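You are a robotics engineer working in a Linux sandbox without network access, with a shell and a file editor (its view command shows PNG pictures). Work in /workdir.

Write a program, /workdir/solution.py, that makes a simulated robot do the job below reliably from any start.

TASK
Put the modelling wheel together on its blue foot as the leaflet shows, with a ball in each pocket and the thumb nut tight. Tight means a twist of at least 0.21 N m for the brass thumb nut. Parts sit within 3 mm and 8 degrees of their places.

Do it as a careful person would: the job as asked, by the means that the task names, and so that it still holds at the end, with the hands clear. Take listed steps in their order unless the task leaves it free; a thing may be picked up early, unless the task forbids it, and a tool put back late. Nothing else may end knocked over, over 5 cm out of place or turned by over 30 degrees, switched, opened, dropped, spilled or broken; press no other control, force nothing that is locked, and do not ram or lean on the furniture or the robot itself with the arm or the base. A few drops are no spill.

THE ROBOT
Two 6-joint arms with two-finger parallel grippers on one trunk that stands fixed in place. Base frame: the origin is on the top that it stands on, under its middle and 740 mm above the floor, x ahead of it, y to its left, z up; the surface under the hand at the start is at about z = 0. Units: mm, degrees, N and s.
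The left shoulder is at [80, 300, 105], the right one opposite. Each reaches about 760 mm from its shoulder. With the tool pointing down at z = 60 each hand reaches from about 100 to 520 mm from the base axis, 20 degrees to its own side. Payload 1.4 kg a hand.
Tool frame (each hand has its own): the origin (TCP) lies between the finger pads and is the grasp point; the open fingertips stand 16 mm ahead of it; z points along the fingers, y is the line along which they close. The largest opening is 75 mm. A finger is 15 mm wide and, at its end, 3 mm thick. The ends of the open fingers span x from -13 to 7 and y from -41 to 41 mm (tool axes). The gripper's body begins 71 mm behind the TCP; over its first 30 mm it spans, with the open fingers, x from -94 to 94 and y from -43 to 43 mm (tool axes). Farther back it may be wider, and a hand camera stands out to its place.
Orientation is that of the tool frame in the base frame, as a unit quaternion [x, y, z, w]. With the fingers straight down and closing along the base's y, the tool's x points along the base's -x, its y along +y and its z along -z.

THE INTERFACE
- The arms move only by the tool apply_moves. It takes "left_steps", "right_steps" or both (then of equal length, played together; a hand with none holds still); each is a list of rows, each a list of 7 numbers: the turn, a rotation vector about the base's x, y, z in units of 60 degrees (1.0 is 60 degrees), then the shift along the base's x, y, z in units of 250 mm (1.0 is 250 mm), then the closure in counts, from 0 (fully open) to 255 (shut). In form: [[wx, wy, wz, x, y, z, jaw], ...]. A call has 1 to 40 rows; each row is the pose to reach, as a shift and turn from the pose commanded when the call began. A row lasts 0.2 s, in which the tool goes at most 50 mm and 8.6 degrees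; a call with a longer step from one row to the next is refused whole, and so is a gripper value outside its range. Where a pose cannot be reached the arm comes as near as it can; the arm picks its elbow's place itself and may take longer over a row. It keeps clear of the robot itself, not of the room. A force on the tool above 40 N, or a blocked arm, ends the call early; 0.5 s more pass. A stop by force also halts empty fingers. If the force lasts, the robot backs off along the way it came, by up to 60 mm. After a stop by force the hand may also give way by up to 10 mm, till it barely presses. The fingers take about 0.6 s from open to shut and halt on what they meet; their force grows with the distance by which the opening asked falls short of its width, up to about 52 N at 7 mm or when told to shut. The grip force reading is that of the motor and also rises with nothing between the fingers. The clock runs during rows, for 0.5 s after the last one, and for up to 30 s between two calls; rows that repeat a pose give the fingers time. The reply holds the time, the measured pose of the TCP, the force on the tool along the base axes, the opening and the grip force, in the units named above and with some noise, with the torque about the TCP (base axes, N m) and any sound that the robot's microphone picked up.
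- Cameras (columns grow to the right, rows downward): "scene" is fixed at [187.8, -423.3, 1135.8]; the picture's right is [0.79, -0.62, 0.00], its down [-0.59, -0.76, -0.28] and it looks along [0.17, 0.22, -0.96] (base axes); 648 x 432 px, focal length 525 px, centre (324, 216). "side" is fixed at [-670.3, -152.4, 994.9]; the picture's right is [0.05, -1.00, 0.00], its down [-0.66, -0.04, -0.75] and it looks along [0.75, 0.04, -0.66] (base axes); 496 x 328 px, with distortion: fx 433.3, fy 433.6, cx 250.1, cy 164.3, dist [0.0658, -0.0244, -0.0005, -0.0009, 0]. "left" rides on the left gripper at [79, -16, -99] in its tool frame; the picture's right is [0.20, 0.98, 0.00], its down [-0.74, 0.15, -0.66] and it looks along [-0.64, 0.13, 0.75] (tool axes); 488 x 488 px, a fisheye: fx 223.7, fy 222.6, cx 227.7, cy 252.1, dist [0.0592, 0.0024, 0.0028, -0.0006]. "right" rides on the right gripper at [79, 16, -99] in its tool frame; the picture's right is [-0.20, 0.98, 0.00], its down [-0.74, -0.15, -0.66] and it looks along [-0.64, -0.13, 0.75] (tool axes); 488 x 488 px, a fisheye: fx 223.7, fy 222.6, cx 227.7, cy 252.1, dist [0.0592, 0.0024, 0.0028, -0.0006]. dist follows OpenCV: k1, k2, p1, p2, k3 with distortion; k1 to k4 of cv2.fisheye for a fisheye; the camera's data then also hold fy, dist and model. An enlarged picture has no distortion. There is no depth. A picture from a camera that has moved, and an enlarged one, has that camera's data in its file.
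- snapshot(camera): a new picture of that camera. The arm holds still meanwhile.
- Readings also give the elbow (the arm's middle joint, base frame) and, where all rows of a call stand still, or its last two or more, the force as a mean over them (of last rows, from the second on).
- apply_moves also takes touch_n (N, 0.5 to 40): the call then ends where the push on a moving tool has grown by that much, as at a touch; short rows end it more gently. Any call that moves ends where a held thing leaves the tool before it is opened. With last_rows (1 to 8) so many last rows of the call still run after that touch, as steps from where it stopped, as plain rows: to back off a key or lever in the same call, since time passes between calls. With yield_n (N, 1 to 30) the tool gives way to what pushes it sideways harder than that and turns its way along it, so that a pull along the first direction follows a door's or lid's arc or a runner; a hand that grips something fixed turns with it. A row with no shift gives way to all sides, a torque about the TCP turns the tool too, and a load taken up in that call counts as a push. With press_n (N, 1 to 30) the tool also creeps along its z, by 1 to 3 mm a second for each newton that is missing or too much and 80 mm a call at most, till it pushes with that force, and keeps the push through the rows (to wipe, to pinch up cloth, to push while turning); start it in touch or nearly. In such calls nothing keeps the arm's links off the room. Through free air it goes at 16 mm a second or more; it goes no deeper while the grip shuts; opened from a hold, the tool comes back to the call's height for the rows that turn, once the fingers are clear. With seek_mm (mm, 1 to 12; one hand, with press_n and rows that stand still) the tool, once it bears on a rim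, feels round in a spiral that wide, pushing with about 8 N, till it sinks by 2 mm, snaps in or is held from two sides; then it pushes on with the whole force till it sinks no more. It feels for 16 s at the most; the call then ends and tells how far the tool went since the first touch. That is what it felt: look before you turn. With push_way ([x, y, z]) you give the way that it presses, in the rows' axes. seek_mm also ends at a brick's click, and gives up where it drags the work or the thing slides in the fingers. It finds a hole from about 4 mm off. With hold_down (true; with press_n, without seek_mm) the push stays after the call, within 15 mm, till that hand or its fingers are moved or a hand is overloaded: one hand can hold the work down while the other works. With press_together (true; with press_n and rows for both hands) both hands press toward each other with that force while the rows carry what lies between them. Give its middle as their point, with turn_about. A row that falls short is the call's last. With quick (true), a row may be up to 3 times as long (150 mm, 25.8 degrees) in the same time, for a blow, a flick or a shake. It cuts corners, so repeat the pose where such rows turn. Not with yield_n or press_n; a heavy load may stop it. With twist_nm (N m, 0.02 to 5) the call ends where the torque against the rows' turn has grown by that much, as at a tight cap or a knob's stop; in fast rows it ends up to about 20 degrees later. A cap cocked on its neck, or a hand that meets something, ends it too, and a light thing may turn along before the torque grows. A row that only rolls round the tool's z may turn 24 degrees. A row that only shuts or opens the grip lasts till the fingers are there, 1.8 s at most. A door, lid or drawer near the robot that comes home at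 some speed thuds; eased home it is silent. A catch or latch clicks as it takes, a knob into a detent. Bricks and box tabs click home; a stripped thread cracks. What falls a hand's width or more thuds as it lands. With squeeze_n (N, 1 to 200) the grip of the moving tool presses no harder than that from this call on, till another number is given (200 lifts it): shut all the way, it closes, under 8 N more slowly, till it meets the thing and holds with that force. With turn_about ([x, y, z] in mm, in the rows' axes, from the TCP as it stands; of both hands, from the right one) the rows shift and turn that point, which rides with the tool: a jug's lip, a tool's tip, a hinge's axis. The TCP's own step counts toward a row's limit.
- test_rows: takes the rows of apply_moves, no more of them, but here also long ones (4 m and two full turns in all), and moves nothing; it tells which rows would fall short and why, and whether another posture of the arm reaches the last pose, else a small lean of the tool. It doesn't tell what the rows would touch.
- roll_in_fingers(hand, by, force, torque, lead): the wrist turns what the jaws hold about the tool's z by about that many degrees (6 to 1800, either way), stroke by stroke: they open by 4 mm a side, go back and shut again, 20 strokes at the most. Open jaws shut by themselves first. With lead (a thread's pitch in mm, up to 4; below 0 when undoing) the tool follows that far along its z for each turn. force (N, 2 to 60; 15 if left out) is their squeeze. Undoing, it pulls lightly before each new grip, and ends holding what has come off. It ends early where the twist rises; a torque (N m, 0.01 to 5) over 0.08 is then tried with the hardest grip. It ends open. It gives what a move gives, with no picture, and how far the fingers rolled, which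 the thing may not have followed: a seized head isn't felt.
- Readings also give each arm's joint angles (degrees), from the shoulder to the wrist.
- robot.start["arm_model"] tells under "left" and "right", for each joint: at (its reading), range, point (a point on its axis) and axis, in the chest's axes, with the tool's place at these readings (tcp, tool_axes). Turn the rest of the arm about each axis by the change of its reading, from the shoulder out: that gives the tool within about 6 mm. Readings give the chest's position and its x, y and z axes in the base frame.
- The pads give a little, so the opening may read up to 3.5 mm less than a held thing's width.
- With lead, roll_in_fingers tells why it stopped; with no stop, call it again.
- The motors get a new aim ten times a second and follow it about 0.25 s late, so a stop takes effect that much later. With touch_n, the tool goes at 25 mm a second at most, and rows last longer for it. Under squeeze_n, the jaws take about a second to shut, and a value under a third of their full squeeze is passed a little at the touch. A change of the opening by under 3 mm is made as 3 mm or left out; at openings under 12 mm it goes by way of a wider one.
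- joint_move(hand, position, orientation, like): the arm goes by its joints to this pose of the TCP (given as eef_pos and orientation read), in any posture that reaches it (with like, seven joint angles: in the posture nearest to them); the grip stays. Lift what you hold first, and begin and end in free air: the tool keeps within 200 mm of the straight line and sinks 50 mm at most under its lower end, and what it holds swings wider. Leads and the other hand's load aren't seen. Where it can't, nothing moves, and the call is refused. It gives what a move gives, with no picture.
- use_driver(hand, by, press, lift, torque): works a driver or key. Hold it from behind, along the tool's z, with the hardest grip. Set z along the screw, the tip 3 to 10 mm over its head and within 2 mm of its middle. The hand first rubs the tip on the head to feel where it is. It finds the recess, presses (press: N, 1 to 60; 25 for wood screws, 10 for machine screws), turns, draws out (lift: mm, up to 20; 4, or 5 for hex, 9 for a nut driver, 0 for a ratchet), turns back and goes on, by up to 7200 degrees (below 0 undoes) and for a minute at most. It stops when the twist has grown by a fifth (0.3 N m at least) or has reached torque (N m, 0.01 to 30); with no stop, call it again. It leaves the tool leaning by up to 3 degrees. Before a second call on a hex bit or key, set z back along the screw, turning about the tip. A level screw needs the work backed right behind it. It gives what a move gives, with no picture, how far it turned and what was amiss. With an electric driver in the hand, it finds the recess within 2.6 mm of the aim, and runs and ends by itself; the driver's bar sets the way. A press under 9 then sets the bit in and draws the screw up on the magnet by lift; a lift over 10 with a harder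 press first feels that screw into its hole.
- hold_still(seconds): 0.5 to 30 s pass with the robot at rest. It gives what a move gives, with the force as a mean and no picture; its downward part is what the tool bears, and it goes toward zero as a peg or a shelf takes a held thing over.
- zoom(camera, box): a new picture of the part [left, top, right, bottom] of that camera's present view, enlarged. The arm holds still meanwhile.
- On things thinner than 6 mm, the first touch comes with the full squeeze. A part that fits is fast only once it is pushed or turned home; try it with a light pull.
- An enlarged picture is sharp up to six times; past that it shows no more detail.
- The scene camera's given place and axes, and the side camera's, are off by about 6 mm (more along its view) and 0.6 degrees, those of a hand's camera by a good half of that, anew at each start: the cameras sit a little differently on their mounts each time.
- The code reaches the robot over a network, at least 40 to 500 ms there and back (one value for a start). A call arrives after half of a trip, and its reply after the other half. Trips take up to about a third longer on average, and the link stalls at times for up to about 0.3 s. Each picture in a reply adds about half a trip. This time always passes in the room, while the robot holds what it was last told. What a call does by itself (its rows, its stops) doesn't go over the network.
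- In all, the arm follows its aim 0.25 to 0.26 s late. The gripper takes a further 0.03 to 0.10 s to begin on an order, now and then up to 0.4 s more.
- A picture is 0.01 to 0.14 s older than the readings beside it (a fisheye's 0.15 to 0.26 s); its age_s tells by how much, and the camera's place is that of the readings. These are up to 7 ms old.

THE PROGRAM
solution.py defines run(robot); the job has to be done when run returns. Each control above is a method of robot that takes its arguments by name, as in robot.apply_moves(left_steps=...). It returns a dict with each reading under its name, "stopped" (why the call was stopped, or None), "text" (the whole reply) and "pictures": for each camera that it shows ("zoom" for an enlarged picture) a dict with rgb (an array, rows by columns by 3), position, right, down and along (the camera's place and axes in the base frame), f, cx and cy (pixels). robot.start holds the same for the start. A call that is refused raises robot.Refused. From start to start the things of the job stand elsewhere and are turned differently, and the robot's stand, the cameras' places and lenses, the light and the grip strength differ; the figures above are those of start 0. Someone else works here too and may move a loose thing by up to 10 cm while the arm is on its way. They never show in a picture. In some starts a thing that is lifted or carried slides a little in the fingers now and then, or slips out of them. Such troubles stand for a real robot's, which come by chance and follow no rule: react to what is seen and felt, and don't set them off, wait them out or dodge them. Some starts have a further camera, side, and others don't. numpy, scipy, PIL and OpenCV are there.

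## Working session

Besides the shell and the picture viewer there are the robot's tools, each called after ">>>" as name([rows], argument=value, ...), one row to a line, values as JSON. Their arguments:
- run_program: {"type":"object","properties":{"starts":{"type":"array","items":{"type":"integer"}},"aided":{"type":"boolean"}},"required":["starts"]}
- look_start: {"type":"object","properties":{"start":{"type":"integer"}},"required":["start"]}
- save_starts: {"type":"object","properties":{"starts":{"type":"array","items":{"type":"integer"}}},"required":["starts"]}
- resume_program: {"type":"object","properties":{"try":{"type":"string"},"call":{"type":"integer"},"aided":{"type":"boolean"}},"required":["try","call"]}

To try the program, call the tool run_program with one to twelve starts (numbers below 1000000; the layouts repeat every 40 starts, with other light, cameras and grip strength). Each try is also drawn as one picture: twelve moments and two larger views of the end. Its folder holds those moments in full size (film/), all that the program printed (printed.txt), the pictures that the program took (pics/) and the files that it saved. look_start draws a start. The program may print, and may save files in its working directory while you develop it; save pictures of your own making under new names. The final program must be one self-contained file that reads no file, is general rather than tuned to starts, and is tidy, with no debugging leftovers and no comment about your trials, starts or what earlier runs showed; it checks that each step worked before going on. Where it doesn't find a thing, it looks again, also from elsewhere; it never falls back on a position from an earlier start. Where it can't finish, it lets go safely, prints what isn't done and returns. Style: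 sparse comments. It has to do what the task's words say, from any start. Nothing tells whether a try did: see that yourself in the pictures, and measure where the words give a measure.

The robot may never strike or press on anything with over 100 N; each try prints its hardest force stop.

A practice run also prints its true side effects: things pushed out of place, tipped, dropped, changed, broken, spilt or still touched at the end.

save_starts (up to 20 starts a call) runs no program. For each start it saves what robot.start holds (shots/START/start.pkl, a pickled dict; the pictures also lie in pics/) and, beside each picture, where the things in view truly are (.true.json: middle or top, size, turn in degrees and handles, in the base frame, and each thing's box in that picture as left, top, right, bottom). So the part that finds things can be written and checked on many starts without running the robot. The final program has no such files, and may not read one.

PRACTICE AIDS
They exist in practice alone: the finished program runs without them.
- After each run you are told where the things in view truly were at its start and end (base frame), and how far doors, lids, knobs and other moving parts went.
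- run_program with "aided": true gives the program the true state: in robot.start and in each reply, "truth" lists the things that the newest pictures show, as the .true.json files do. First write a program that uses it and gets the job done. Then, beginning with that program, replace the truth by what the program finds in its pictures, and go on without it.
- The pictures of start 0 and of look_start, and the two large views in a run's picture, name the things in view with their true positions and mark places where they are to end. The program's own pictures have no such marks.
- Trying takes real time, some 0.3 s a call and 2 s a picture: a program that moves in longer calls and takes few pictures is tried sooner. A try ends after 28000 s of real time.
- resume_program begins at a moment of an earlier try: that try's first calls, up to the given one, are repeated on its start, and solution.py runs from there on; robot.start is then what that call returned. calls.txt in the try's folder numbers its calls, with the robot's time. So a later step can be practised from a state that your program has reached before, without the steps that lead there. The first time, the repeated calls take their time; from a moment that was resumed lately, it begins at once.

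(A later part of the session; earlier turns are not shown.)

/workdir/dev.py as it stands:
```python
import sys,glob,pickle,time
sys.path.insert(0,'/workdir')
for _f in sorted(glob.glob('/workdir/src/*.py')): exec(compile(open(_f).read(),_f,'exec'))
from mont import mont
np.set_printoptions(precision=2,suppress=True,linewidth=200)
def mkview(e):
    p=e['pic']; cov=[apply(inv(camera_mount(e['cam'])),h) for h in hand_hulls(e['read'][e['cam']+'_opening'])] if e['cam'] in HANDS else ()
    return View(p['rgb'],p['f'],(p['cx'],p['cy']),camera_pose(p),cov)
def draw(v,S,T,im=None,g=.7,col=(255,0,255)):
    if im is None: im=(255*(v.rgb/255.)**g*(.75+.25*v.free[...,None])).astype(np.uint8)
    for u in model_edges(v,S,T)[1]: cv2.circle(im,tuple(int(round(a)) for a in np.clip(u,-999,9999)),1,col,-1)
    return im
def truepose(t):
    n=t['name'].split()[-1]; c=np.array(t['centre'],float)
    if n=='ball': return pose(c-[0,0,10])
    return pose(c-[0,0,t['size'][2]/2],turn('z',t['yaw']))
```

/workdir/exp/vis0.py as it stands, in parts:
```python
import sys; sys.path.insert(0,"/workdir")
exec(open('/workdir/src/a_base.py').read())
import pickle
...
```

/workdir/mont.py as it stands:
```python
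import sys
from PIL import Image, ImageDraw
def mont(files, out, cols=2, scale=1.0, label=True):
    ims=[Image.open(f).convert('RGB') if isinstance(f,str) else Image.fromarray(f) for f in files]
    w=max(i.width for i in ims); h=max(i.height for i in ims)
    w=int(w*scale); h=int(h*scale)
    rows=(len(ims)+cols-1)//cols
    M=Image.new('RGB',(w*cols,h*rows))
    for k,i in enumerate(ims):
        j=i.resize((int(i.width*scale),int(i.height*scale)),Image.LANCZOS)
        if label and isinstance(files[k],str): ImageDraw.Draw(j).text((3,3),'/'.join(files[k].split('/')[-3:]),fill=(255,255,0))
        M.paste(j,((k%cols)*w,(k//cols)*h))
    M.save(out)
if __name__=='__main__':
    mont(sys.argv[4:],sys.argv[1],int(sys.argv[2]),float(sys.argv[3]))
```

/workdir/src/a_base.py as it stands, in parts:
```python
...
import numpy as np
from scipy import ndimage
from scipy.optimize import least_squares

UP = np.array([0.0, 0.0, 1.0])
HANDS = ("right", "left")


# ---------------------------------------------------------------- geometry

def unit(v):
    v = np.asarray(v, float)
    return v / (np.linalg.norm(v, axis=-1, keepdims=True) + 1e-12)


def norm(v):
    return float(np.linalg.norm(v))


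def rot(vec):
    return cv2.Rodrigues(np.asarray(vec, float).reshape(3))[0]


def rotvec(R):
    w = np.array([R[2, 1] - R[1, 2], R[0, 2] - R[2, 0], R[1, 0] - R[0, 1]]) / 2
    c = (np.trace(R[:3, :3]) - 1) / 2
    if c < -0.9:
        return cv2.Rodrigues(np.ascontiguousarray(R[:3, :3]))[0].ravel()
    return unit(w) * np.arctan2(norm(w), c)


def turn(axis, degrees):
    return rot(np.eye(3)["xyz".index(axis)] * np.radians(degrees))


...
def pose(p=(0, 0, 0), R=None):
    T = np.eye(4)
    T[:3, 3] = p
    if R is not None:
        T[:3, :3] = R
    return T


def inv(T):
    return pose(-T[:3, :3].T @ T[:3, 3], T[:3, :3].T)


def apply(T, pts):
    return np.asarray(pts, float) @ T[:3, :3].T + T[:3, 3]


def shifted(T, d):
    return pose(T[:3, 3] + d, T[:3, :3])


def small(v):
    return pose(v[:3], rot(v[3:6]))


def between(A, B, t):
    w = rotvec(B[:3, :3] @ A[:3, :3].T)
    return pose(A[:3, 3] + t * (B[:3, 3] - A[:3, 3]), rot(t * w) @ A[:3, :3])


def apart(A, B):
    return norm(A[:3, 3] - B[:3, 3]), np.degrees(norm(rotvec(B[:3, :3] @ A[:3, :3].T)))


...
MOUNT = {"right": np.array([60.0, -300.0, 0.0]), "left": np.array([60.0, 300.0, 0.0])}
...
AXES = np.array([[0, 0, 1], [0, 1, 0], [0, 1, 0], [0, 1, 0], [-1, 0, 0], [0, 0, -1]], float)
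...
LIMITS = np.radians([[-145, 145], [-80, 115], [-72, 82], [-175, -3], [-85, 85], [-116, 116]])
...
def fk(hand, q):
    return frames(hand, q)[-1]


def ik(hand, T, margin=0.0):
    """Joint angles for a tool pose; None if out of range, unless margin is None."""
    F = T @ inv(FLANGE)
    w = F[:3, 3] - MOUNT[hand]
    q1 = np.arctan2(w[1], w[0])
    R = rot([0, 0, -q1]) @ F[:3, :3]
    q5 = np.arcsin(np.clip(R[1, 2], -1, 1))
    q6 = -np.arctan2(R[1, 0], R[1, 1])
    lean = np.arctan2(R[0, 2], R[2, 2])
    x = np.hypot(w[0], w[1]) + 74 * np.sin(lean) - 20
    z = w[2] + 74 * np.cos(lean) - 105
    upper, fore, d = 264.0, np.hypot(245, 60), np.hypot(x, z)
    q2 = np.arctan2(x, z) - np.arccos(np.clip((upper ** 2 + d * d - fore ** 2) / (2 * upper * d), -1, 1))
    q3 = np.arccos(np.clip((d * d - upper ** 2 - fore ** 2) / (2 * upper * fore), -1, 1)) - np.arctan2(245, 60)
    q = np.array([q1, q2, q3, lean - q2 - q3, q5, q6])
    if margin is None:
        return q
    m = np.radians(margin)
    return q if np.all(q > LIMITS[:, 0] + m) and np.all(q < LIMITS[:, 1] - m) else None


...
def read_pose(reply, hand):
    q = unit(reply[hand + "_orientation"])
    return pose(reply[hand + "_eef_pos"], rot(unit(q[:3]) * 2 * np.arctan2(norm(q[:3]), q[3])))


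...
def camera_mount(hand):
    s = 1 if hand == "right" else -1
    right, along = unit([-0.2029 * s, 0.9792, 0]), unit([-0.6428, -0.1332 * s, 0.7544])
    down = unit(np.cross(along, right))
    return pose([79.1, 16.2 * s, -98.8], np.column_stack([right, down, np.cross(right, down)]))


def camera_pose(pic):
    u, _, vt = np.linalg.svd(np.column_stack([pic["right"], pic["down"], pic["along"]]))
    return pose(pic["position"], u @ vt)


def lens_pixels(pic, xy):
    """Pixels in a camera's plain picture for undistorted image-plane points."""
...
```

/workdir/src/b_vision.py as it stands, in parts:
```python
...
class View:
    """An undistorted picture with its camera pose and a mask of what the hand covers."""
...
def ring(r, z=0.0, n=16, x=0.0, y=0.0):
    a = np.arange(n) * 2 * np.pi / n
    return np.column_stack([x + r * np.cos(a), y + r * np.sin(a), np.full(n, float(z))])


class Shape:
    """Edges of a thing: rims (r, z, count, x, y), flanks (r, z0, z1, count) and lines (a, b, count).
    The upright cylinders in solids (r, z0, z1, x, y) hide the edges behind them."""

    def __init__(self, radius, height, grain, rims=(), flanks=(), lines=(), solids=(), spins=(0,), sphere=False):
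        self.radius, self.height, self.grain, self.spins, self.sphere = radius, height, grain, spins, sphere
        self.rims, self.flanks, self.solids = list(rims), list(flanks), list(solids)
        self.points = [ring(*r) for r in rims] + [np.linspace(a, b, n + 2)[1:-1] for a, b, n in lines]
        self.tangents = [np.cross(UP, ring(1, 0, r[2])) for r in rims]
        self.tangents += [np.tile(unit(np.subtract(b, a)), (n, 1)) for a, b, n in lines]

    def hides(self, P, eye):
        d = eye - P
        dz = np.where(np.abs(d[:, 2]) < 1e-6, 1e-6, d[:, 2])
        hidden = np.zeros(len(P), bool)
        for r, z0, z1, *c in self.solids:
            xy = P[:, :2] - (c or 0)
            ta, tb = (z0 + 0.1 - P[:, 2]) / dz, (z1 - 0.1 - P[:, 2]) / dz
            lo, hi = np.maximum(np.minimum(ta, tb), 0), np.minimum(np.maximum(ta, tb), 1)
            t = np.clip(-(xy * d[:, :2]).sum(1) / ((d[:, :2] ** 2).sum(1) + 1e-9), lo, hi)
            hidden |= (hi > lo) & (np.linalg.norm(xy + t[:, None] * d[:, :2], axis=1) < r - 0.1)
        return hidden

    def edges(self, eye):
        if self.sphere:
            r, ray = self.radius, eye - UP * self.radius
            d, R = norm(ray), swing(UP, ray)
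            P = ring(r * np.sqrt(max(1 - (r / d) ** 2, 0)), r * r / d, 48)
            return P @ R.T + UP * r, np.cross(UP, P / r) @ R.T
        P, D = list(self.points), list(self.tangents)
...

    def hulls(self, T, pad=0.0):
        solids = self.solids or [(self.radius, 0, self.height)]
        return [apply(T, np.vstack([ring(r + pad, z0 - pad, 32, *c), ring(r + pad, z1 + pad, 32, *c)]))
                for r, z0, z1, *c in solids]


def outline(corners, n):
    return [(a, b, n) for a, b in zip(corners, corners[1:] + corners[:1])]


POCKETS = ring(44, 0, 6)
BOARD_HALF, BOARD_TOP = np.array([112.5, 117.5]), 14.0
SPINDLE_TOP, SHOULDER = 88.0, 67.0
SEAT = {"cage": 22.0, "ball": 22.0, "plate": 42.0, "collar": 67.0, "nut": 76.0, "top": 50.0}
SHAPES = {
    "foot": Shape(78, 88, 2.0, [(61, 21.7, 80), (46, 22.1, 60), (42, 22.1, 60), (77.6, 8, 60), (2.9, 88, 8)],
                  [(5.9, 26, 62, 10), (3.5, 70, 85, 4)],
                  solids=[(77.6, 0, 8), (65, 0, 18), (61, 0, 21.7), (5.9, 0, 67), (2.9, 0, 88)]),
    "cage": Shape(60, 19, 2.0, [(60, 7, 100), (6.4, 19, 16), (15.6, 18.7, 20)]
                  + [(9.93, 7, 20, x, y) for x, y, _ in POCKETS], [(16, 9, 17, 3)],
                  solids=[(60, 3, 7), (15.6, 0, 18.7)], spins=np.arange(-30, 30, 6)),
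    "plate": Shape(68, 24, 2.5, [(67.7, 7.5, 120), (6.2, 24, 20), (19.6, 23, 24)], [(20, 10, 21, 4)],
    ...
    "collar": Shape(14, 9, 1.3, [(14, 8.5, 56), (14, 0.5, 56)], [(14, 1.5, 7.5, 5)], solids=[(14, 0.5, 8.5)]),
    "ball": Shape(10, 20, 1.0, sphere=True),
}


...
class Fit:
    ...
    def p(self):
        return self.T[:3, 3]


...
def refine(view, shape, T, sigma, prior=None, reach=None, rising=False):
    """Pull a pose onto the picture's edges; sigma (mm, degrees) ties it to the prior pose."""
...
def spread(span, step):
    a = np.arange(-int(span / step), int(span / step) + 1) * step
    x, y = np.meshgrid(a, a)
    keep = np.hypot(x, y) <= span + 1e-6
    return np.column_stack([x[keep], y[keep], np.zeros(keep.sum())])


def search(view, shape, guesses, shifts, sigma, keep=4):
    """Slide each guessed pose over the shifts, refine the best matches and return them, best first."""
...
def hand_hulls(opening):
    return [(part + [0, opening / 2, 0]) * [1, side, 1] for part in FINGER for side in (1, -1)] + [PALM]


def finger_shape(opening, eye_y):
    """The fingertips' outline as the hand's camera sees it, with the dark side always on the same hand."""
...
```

```bash
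cd /workdir
python - <<'E'
exec(open('dev.py').read())
ims=[]
for s in (0,1,3,5,9,11,12,13,15,17,18):
    log,tr=pickle.load(open(f'runs/006_start{s}/log.pkl','rb'))
    if s==0: print([(e['tag'][-1],e['pic']['rgb'].shape,round(e['pic']['f']),np.round(e.get('box',0))) for e in log])
    for e in log:
        if e['tag'][0]!='fing': continue
        h=e['cam']; p=e['pic']; M=camera_mount(h); w=e['read'][h+'_opening']
        v=View(p['rgb'],p['f'],(p['cx'],p['cy']),M)
        S=finger_shape(w,M[1,3])
        fits=[]
        G=[pose(M[:3,2]*d) for d in (-8,-4,0,4,8)]
        for f in search(v,S,G,spread(11,.8)@M[:3,:3].T,[4,4,4,.4,.4,.4],6):
            fits.append(refine(v,S,f.T,[4,4,4,.4,.4,.4],pose(),1.0,True))
        f=max(fits,key=lambda f:f.quality)
        print(s,h,w,f.p,np.degrees(rotvec(f.T)),round(f.quality,2),round(f.seen,2))
        if s in(0,12): ims.append(draw(v,S,f.T))
mont(ims,'tmp/a.png',4,.7)
E
```

```text
[(20, (488, 488, 3), 663, array([148., 198., 305., 290.])), (150, (488, 488, 3), 1051, array([178., 202., 279., 290.])), (20, (488, 488, 3), 663, array([151., 198., 307., 290.])), (150, (488, 488, 3), 1051, array([176., 202., 277., 290.])), (0, (432, 648, 3), 1418, np.int64(0)), (0, (432, 648, 3), 1418, np.int64(0)), (0, (432, 648, 3), 1418, np.int64(0)), (0, (432, 648, 3), 1418, np.int64(0)), (0, (432, 648, 3), 1418, np.int64(0)), (0, (432, 648, 3), 1418, np.int64(0)), (0, (432, 648, 3), 1418, np.int64(0)), (0, (432, 648, 3), 1418, np.int64(0)), (0, (432, 648, 3), 1418, np.int64(0)), (0, (432, 648, 3), 525, np.int64(0)), (0, (328, 496, 3), 433, np.int64(0)), ('ball', (488, 488, 3), 1350, array([189., 118., 262., 179.])), ('ball', (488, 488, 3), 1770, array([208., 176., 267., 219.])), ('plate', (488, 488, 3), 725, array([169., 147., 306., 244.])), ('top',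 (488, 488, 3), 525, array([144.,  65., 303., 189.])), ('foot', (488, 488, 3), 400, array([126.,  47., 320., 212.])), ('cage', (488, 488, 3), 531, array([150.,  77., 313., 212.])), ('ball', (488, 488, 3), 495, array([211.,   0., 306.,  86.])), ('collar', (488, 488, 3), 767, array([197.,  51., 291., 136.]))]
0 left 68.9 [ 0.8   0.3  -0.48] [ 0.13 -0.03 -0.16] 0.98 0.82
0 left 31.1 [0.43 0.36 0.06] [ 0.09 -0.01 -0.06] 0.99 0.87
0 right 68.9 [ 7.    3.1  -1.22] [-0.26 -0.02  0.27] 0.98 0.76
0 right 31.1 [ 6.51  3.01 -0.02] [-0.07 -0.06  0.08] 0.99 0.83
1 left 69.0 [ 3.41 -1.59 -1.63] [ 0.09 -0.   -0.16] 0.98 0.79
1 left 31.0 [ 3.31 -1.63 -1.37] [ 0.01 -0.05 -0.06] 0.99 0.84
1 right 69.0 [-1.03 -2.14  3.26] [-0.06 -0.    0.15] 0.98 0.85
1 right 31.0 [-0.86 -2.02  2.89] [-0.   -0.01  0.05] 0.99 0.89
3 left 69.0 [-4.33 -1.41  2.86] [-0.12 -0.02  0.09] 0.98 0.87
3 left 31.0 [-4.28 -1.5   2.61] [-0.05  0.02  0.05] 0.99 0.91
3 right 69.0 [-0.47 -0.43  1.07] [-0.08  0.05  0.03] 0.97 0.82
3 right 31.0 [-0.58 -0.5   1.18] [-0.08  0.06  0.  ] 0.95 0.88
5 left 69.0 [ 0.26 -1.64 -4.22] [ 0.02 -0.05  0.03] 0.98 0.79
5 left 30.9 [ 0.26 -1.64 -3.98] [ 0.01 -0.09 -0.03] 0.99 0.84
5 right 69.0 [-2.99  1.7   2.23] [-0.14  0.04  0.06] 0.92 0.85
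5 right 30.9 [-2.82  1.68  2.04] [-0.09  0.03 -0.  ] 0.94 0.89
9 left 69.0 [-2.92 -1.49 -1.58] [ 0.07  0.04 -0.09] 0.98 0.82
9 left 31.1 [-3.11 -1.51 -1.41] [-0.02  0.06 -0.02] 0.99 0.88
9 right 69.0 [ 0.82 -3.49  1.61] [-0.15 -0.06  0.17] 0.98 0.82
9 right 31.1 [ 0.71 -3.47  1.75] [-0.1  -0.04  0.05] 0.99 0.89
11 left 69.0 [-3.86 -1.64  8.58] [ 0.13  0.12 -0.07] 0.98 0.89
11 left 30.9 [-3.6  -1.73  8.  ] [0.15 0.09 0.04] 0.99 0.92
11 right 69.0 [-1.92 -0.79  5.62] [-0.09  0.01  0.02] 0.96 0.87
11 right 30.9 [-1.68 -0.76  5.18] [-0.1   0.02 -0.  ] 0.98 0.91
12 left 69.0 [ 3.51 -2.88  1.12] [ 0.18 -0.03 -0.06] 0.98 0.8
12 left 31.0 [ 3.23 -2.78  1.7 ] [ 0.13 -0.06 -0.03] 0.88 0.87
12 right 69.0 [-1.23 -0.59  1.55] [-0.01 -0.01 -0.03] 0.98 0.83
12 right 31.0 [-1.27 -0.63  1.6 ] [-0.03 -0.01 -0.02] 0.99 0.89
13 left 69.1 [-2.4  -1.25 -0.03] [ 0.09 -0.05 -0.  ] 0.94 0.83
13 left 31.0 [-2.4  -1.24  0.02] [ 0.1  -0.05  0.01] 0.99 0.88
13 right 69.1 [ 6.17  1.45 -6.45] [-0.05 -0.02  0.06] 0.96 0.74
13 right 31.0 [ 6.03  1.36 -6.09] [ 0.04 -0.04  0.04] 0.99 0.81
15 left 69.0 [-4.34  0.98 -0.09] [-0.15 -0.03  0.13] 0.89 0.83
15 left 30.8 [-3.76  0.84 -1.1 ] [-0.06 -0.04  0.05] 0.97 0.88
15 right 69.0 [-1.28 -1.23 -1.95] [-0.03 -0.03  0.13] 0.98 0.82
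15 right 30.8 [-0.82 -1.04 -2.61] [ 0.07 -0.05  0.08] 0.99 0.87
17 left 69.1 [-2.01  5.52  3.2 ] [-0.05  0.    0.05] 0.98 0.85
17 left 31.1 [-2.04  5.51  3.14] [-0.03  0.02  0.04] 0.99 0.88
17 right 69.1 [ 0.5  -3.02  0.18] [-0.14 -0.03  0.18] 0.97 0.82
17 right 31.1 [ 0.43 -2.99  0.33] [-0.05 -0.01  0.08] 0.97 0.87
18 left 69.0 [ 4.71 -1.54 -3.93] [ 0.09 -0.01 -0.1 ] 0.98 0.76
18 left 31.0 [ 4.51 -1.54 -3.47] [-0.01 -0.03 -0.05] 0.99 0.82
18 right 69.0 [-0.46  2.61 -3.12] [ 0.1  -0.03 -0.15] 0.98 0.79
18 right 31.0 [-0.55  2.53 -2.85] [ 0.06 -0.03 -0.06] 0.99 0.87
```

View /workdir/tmp/a.png

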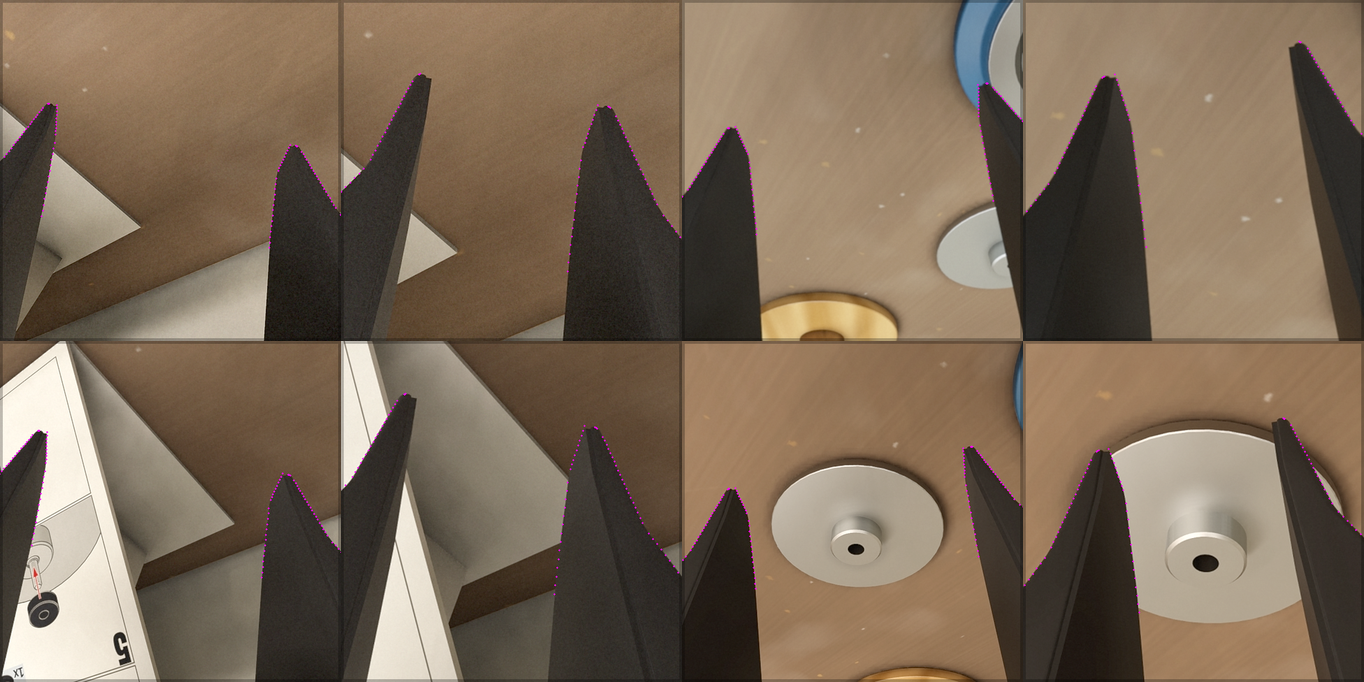

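```bash
cd /workdir && python - <<'E'
import re
s=open('src/b_vision.py').read()
a=s.index('class Shape:'); b=s.index('    def hides(self')
s=s[:a]+'''class Shape:
    """Edges of a thing: rims (r, z, count, x, y), flanks (r, z0, z1, count) and lines (a, b, count).
    Its bulk is upright cylinders, the solids (r, z0, z1, x, y), and the convex hull of the corners."""

    def __init__(self, radius, height, grain, rims=(), flanks=(), lines=(), solids=(), corners=(), sphere=False):
        self.radius, self.height, self.grain, self.sphere = radius, height, grain, sphere
        self.rims, self.flanks, self.solids, self.corners = list(rims), list(flanks), list(solids), list(corners)
        self.planes = np.unique(ConvexHull(corners).equations.round(3), axis=0) if corners else None
        self.points = [ring(*r) for r in rims] + [np.linspace(a, b, n + 2)[1:-1] for a, b, n in lines]
        self.tangents = [np.cross(UP, ring(1, 0, r[2])) for r in rims]
        self.tangents += [np.tile(unit(np.subtract(b, a)), (n, 1)) for a, b, n in lines]

    def room(self, P, r=0.0, steep=1.0):
        """Room left round balls of radius r at the points P; room over a flat top counts steep times."""
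        gaps = [np.maximum(np.linalg.norm(P[..., :2] - (c or 0), axis=-1) - radius - r,
                           steep * (np.maximum(P[..., 2] - z1, z0 - P[..., 2]) - r))
                for radius, z0, z1, *c in self.solids]
        if self.corners:
            gaps.append(np.max([(P @ e[:3] + e[3] - r) * (steep if e[2] > 0.9 else 1) for e in self.planes], 0))
        return np.min(gaps, 0)

'''+s[b:]
a=s.index('    def hulls(self'); b=s.index('def outline')
s=s[:a]+'''    def hulls(self, T, pad=0.0):
        parts = [np.vstack([ring(r + pad, z0, 32, *c), ring(r + pad, z1, 32, *c)]) for r, z0, z1, *c in self.solids]
        if self.corners:
            parts.append(self.corners + pad * np.sign(self.corners) * [1, 1, 0])
        return [apply(T, part) for part in parts]


'''+s[b:]
s=s.replace('''BOARD_HALF, BOARD_TOP = np.array([112.5, 117.5]), 14.0
''','''BOARD = [(112.5 * x, 117.5 * y, 14) for x, y in ((-1, -1), (1, -1), (1, 1), (-1, 1))]
PAGE = [(-210, -96.5, 0), (210, -96.5, 0), (210, 44, 265), (-210, 44, 265)]
''')
s=s.replace(''', spins=np.arange(-30, 30, 6)),''','''),''')
s=s.replace('''    "ball": Shape(10, 20, 1.0, sphere=True),
}
''','''    "ball": Shape(10, 20, 1.0, solids=[(10, 0, 20)], sphere=True),
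    "board": Shape(163, 14, 3.0, [(6.3, 14, 14, x, y) for x in (-27.5, 22.5, 72.5) for y in (-47.5, -92.5)],
                   lines=outline(BOARD, 30), corners=BOARD + [(x, y, 0) for x, y, _ in BOARD],
                   solids=[(3.5, 14, 26, -82.5, 2.5), (3.5, 14, 26, -82.5, -67.5), (5.5, 14, 26, 37.5, 47.5)]),
    "leaflet": Shape(232, 265, 5.0, lines=outline(PAGE, 50), corners=PAGE + [(-210, 96.5, 0), (210, 96.5, 0)]),
}


def stack(kinds, pockets):
    """The shape of the foot with these parts on it, and with balls in these pockets."""
    rims, flanks, solids = [], [], [(9.5, 22, 42, x, y) for x, y, _ in POCKETS[sorted(pockets)]]
    for kind in ["foot", *kinds]:
        part, z = SHAPES[kind], SEAT.get(kind, 0)
        rims += [(r, h + z, n) for r, h, n, *off_axis in part.rims if not off_axis]
        flanks += [(r, a + z, b + z, n) for r, a, b, n in part.flanks]
        solids += [(r, a + z, b + z) for r, a, b in part.solids]
    return Shape(78, max(s[2] for s in solids), 2.0, rims, flanks, solids=solids)
''')
open('src/b_vision.py','w').write(s)
s=open('src/a_base.py').read()
s=s.replace('''from scipy import ndimage
from scipy.optimize import least_squares
''','''from scipy.spatial import ConvexHull
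''')
s=s.replace('''HANDS = ("right", "left")
''','''HANDS = ("right", "left")


class Trouble(Exception):
    """A step did not work."""
''')
open('src/a_base.py','w').write(s)
s=open('dev.py').read()
s=s.replace("from mont import mont","from mont import mont\nfrom plot import plot\nfrom scipy.optimize import least_squares")
open('dev.py','w').write(s)
E
cat > src/c_arm.py <<'E'


# ---------------------------------------------------------------- cameras, arms and their calibration

class Link:
    """Calls to the robot, and its latest readings."""

    def __init__(self, robot):
        self.robot, self.last = robot, dict(robot.start)

    def call(self, name, **arguments):
        try:
            reply = getattr(self.robot, name)(**arguments)
        except self.robot.Refused as refusal:
            raise Trouble(f"{name} was refused: {refusal}") from None
        self.last.update(reply)
        return reply


def twists(T):
    """Columns: unit motions along and about a frame's axes, as shift at the origin and turn."""
    R = T[:3, :3]
    return np.block([[R, np.cross(T[:3, 3], R.T).T], [np.zeros((3, 3)), R]])


class Camera:
    """A fixed camera; x is its estimated offset from the given pose."""
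    sigma = np.r_[6, 6, 10, np.radians([0.6, 0.6, 0.6])]
    mean = np.zeros(6)
    q = None

    def __init__(self, link, name):
        self.link, self.name, self.x = link, name, self.mean.copy()
        self.lens = link.robot.start["pictures"][name]

    def eye(self, q=None):
        return camera_pose(self.lens) @ small(self.x)

    def motions(self, q):
        """How the camera moves with x, and how it moves by chance."""
        return twists(self.eye()), np.zeros((6, 1))

    def frame(self, points, q=None):
        """Pixels of those points that the camera has in its picture."""
        Y = apply(inv(self.eye(q)), points)
        Y = Y[Y[:, 2] > np.maximum(0.5 * np.hypot(Y[:, 0], Y[:, 1]), 10)]
        uv = lens_pixels(self.lens, Y[:, :2] / Y[:, 2:])
        return uv[np.all((uv > 0) & (uv < self.lens["rgb"].shape[1::-1]), axis=1)]

    def view(self, points, covers=()):
        """An enlarged picture of the points; covers are the hulls of what stands in the way."""
        uv = self.frame(points)
        if len(uv) < 3 or np.ptp(uv, axis=0).min() < 12:
            raise Trouble(f"the {self.name} camera does not see the place")
        box = [float(v) for v in (*uv.min(0), *uv.max(0))]
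        pic = self.link.call("zoom", camera=self.name, box=box)["pictures"]["zoom"]
        C = self.eye()
        return View(pic["rgb"], pic["f"], (pic["cx"], pic["cy"]), C, [apply(inv(C), hull) for hull in covers])


LINK_WEIGHT = np.array([0, 1.2, 1.0, 0.47, 0.4, 0.7]) * 9.81e-3
LINK_MIDDLE = np.array([[0, 0, 0], [0, 0, 132], [122, 0, 54], [0, 0, -55], [0, 0, -5], [-10, 0, -70]], float)


def joint_axes(F):
    F = np.array(F[:6])
    return F[:, :3, 3], np.einsum("ijk,ik->ij", F[:, :3, :3], AXES)


def gravity(hand, q):
    F = frames(hand, q)
    origins, axes = joint_axes(F)
    middles = np.array([apply(T, c) for T, c in zip(F, LINK_MIDDLE)])
    moments = np.einsum("ij,ijk->ik", np.triu(np.tile(LINK_WEIGHT, (6, 1))), middles - origins[:, None])
    return axes[:, 1] * moments[:, 0] - axes[:, 0] * moments[:, 1]


def finger_points():
    points = []
    for z in (16, 12, 8, 3, -3, -10, -18, -27, -38, -50, -62):
        far, thick = -5.5 - 0.97 * (16 - z), np.interp(-z, [-16, 12, 62], [3, 8, 28])
        for x in np.linspace(far, 6.5, 1 + int((6.5 - far) / (4 + (16 - z) / 8))):
            points += [(x, 0, z), (x, thick, z)]
    return np.array(points)


FINGER_POINTS = finger_points()


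class Arm(Camera):
    """An arm and its camera. q is the joints as read; x tells how the true pose differs from that:
    shift and turn of the base, joint offsets, sag per N m, and shift and turn of the tool."""
    sigma = np.r_[12, 12, 6, np.radians([0.5, 0.7, 0.7, 0.5, 1, 1, 3.5, 1.5, 1.5, 0.001, 0.03, 0.07, 0.25, 1, 0.5]),
                  1.5, 1.5, 1.5, np.radians([0.6, 0.6, 1.5])]
    mean = np.radians(np.r_[0, 0, 0, 0, -0.7, np.zeros(8), 0.03, 0.12, 0.3, 1.8, np.zeros(7)])

    def __init__(self, link, name):
        super().__init__(link, name)
        self.mount, self.jaw, self.held, self.grip = camera_mount(name), 0, None, None

    def read(self, what):
        return np.array(self.link.last[f"{self.name}_{what}"], float)

    @property
    def q(self):
        return ik(self.name, read_pose(self.link.last, self.name))

    @property
    def opening(self):
        return float(self.read("opening"))

    @property
    def tool(self):
        return self.frames(self.q)[-1]

    def base(self):
        return pose(MOUNT[self.name]) @ small(self.x) @ pose(-MOUNT[self.name])

    def bend(self, q):
        return self.x[6:12] + self.x[12:18] * gravity(self.name, q)

    def frames(self, q):
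        F = self.base() @ np.array(frames(self.name, q + self.bend(q)))
        F[-1] = F[-1] @ small(self.x[18:])
        return F

    def joints(self, T):
        """The joint readings at which the tool truly has this pose; they may be out of range."""
        bent = ik(self.name, inv(self.base()) @ T @ inv(small(self.x[18:])))
        return bent - self.bend(bent - self.x[6:12])

    def eye(self, q=None):
        return self.frames(self.q if q is None else q)[-1] @ self.mount

    def motions(self, q):
        F = self.frames(q)
        origins, axes = joint_axes(F)
        J = np.hstack([np.cross(origins, axes), axes]).T
        by_x = np.hstack([twists(pose(MOUNT[self.name])), J, J * gravity(self.name, q), twists(F[-1])])
        return by_x, J * np.radians([0.12, 0.08, 0.08, 0.12, 0.2, 0.2])

    def capsules(self, F):
        shoulder, elbow, wrist = F[1:4, :3, 3]
        crook, motor = apply(F[2], [60, 0, 55]), apply(F[3], [50, 0, -74])
        lens = apply(F[-1] @ self.mount, [0, 0, -9])
        body, stalk, *palm = apply(F[-1], [[-44, 0, -112], [-10, 0, -125], [-72, -28, -80], [-72, 28, -80],
                                           [-12, -28, -80], [-12, 28, -80]])
        return [(F[0, :3, 3], shoulder, 46), (shoulder, elbow, 36), (elbow, crook, 50), (crook, wrist, 38),
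                (wrist, motor, 36), (wrist, body, 38), (*palm[:2], 22), (*palm[2:], 22), (stalk, lens, 9),
                (lens, lens, 17)]

    def hand_points(self, opening, load=None):
        """Points on the fingers, and on a load given as (shape, pose), in the tool's frame."""
        points = [(FINGER_POINTS + [0, opening / 2, 0]) * [1, side, 1] for side in (1, -1)]
        if load:
            shape, grip = load
            points += shape.hulls(grip) + [apply(grip, spread(shape.radius, 10))]
        return np.vstack(points)

    def load(self):
        return self.held and (self.held.shape, self.grip)

    def covers(self, T, with_load=True):
        hulls = [apply(T, hull) for hull in hand_hulls(self.opening)]
        return hulls + (self.held.shape.hulls(T @ self.grip, 1) if self.held and with_load else [])

    def play(self, poses, **options):
        """Send poses, as read, as rows relative to the first; tells why the call stopped, if it did."""
        for i in range(0, len(poses) - 1, 40):
            A = poses[i]
            rows = [np.r_[np.degrees(rotvec(T[:3, :3] @ A[:3, :3].T)) / 60, (T[:3, 3] - A[:3, 3]) / 250,
                          self.jaw].tolist() for T in poses[i + 1:i + 41]]
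            reply = self.link.call("apply_moves", **{self.name + "_steps": rows}, **options)
            if reply["stopped"]:
                return reply["stopped"]
        return None

    def follow(self, poses, rest=1, **options):
        """Move through true tool poses."""
        poses = [self.tool, *poses] + [poses[-1]] * rest
        return self.play([fk(self.name, self.joints(T)) for T in poses], **options)

    def line(self, goal, pace=12.0, **options):
        T = self.tool
        mm, degrees = apart(T, goal)
        n = 1 + int(max(mm / pace, degrees / 5))
        return self.follow([between(T, goal, (k + 1) / n) for k in range(n)], **options)

    def shift(self, d, pace=12.0, **options):
        return self.line(shifted(self.tool, d), pace, **options)

    def settle(self, goal, within=0.5, tries=3):
        for _ in range(tries):
            off = (goal[:3, 3] - self.tool[:3, 3]) * [1, 1, 0.7]
            if norm(off) < within and apart(self.tool, goal)[1] < 0.7:
                return
            stopped = self.line(goal, 6)
            if stopped:
                raise Trouble(f"the {self.name} arm stopped: {stopped}")

    def open(self, width):
        self.jaw = int(np.clip(round((75 - width) / 0.294), 0, 255))
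        self.play([np.eye(4)] * 3)

    def shut(self, squeeze=200):
        self.jaw = 255
        self.play([np.eye(4)] * 4, squeeze_n=squeeze)

    def find_fingers(self):
        """Learn from the fingertips' outline where the camera truly sits on the hand."""
        self.open(46)
        w, sigma = self.opening / 2 + 22, [4, 4, 4, 0.4, 0.4, 0.4]
        view = self.view(apply(self.tool, [[14, -w, 26], [14, w, 26], [-6, 0, -30]]))
        view.C = nominal = camera_mount(self.name)
        shape = finger_shape(self.opening, nominal[1, 3])
        rough = search(view, shape, [pose(nominal[:3, 2] * d) for d in range(-12, 13, 4)],
                       spread(13, 0.8) @ nominal[:3, :3].T, sigma, 6)
        fits = [refine(view, shape, fit.T, sigma, pose(), 1.0, rising=True) for fit in rough]
        fit = max(fits, key=lambda f: f.quality, default=None)
        if fit and fit.quality > 0.7:
            self.mount = inv(fit.T) @ nominal
            return True
        return False


class Mark:
    """A place where a thing was seen at rest."""
    mean = np.zeros(6)

    def __init__(self, T, sigma):
        self.guess, self.sigma, self.x = T, np.r_[sigma[:3], np.radians(sigma[3:])], np.zeros(6)

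    @property
    def T(self):
        return pose(self.guess[:3, 3] + self.x[:3], rot(self.x[3:]) @ self.guess[:3, :3])


class Sighting:
    def __init__(self, camera, view, fit, radius, mark):
        self.camera, self.q, self.mark = camera, camera.q, mark
        self.relative, self.info = inv(view.C) @ fit.T, fit.info
        depth = np.r_[(fit.p - view.eye) * 0.12 / radius, 0, 0, 0]
        self.noise = np.outer(depth, depth) + np.diag(np.square([0.2] * 3 + [0.15 / radius] * 2 + [0.05]))

    @property
    def T(self):
        return self.camera.eye(self.q) @ self.relative


def adjust(sightings):
    """Least squares over all sightings, for the errors of arms and cameras and the places of the marks."""
    blocks = list(dict.fromkeys(block for s in sightings for block in (s.camera, s.mark)))
    index = {b: np.arange(end - len(b.x), end) for b, end in zip(blocks, np.cumsum([len(b.x) for b in blocks]))}
    tie = np.concatenate([b.sigma for b in blocks]) ** -2.0
    terms = []
    for s in sightings:
        by_x, by_chance = (twists(pose(-s.T[:3, 3])) @ J for J in s.camera.motions(s.q))
        W = s.info @ np.linalg.inv(np.eye(6) + (by_chance @ by_chance.T + s.noise) @ s.info)
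        terms.append((s, np.hstack([by_x, -np.eye(6)]), W, np.r_[index[s.camera], index[s.mark]]))
    for _ in range(10):
        H, g = np.diag(tie), tie * np.concatenate([b.mean - b.x for b in blocks])
        for s, J, W, i in terms:
            seen, mark = s.T, s.mark.T
            r = np.r_[mark[:3, 3] - seen[:3, 3], rotvec(mark[:3, :3] @ seen[:3, :3].T)]
            JW = J.T @ W / (1 + r @ W @ r / 16)
            H[np.ix_(i, i)] += JW @ J
            g[i] += JW @ r
        step = np.linalg.solve(H, g)
        for b in blocks:
            b.x = b.x + step[index[b]]
        if step @ g < 0.3:
            break
E
python - <<'E'
s=open('/workdir/src/a_base.py').read()
s=s.replace('''def ik(hand, T, margin=0.0):
    """Joint angles for a tool pose; None if out of range, unless margin is None."""
''','''def ik(hand, T):
''')
s=s.replace('''    q = np.array([q1, q2, q3, lean - q2 - q3, q5, q6])
    if margin is None:
        return q
    m = np.radians(margin)
    return q if np.all(q > LIMITS[:, 0] + m) and np.all(q < LIMITS[:, 1] - m) else None
''','''    return np.array([q1, q2, q3, lean - q2 - q3, q5, q6])


def slack(q):
    """Degrees left to each joint's nearer limit."""
    return np.degrees(np.minimum(q - LIMITS[:, 0], LIMITS[:, 1] - q))
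''')
open('/workdir/src/a_base.py','w').write(s)
E
cd /workdir && python - <<'E'
exec(open('dev.py').read())
class R: pass
ims=[]
for s,c in ((1,'side'),(2,'side'),(4,'side'),(13,'side')):
    r=R(); r.start=pickle.load(open(f'shots/{s}/start.pkl','rb')); L=Link(r); p=r.start['pictures'][c]; C=camera_pose(p); k=2
    im=cv2.resize((255*(p['rgb']/255.)**.55).astype(np.uint8),None,fx=k,fy=k,interpolation=cv2.INTER_CUBIC)
    for h in HANDS:
        a=Arm(L,h); m=np.zeros(im.shape[:2],np.uint8)
        for A,B,rad in a.capsules(a.frames(a.q)):
            for X in np.linspace(A,B,14):
                Y=apply(inv(C),X); cv2.circle(m,tuple(int(v) for v in lens_pixels(p,[Y[:2]/Y[2]])[0]*k),int(rad*p['f']*k/Y[2]),1,-1)
        cv2.drawContours(im,cv2.findContours(m,cv2.RETR_LIST,cv2.CHAIN_APPROX_NONE)[0],-1,(0,255,0))
        Y=apply(inv(C)@a.tool,a.hand_points(75))
        for u in lens_pixels(p,Y[:,:2]/Y[:,2:])*k: cv2.circle(im,tuple(int(v) for v in u),0,(255,0,0))
    ims.append(im)
print(len(FINGER_POINTS), r.start['arm_model']['right'])
mont(ims,'tmp/a.png',2,.9)
E
```

```text
120 {'at': [0.19, 24.84, 0.0, 72.83, 82.2, 89.69, 0.49], 'range': [[-148.0, 173.0], [-88.0, 118.0], [0.0, 0.0], [2.0, 175.0], [-88.0, 88.0], [2.0, 178.0], [-118.0, 118.0]], 'point': [[60.0, -300.0, -40.9], [80.0, -299.9, 0.0], [80.0, -299.9, 0.0], [190.9, -299.5, 239.6], [441.7, -298.7, 266.4], [481.4, -298.6, 192.5], [442.0, -298.5, 157.1]], 'axis': [[0.0, 0.0, 1.0], [-0.0034, 1.0, 0.0], [0.0, 0.0, 0.0], [-0.0034, 1.0, 0.0], [-0.0034, 1.0, 0.0], [-1.0, -0.0034, -0.0023], [0.0023, 0.0054, -1.0]], 'slides': [False, False, False, False, False, False, False], 'tcp': [398.3, -297.6, 26.0], 'tool_axes': [[-1.0, 0.0052, -0.0023], [0.0052, 1.0, 0.0054], [0.0023, 0.0054, -1.0]]}
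```

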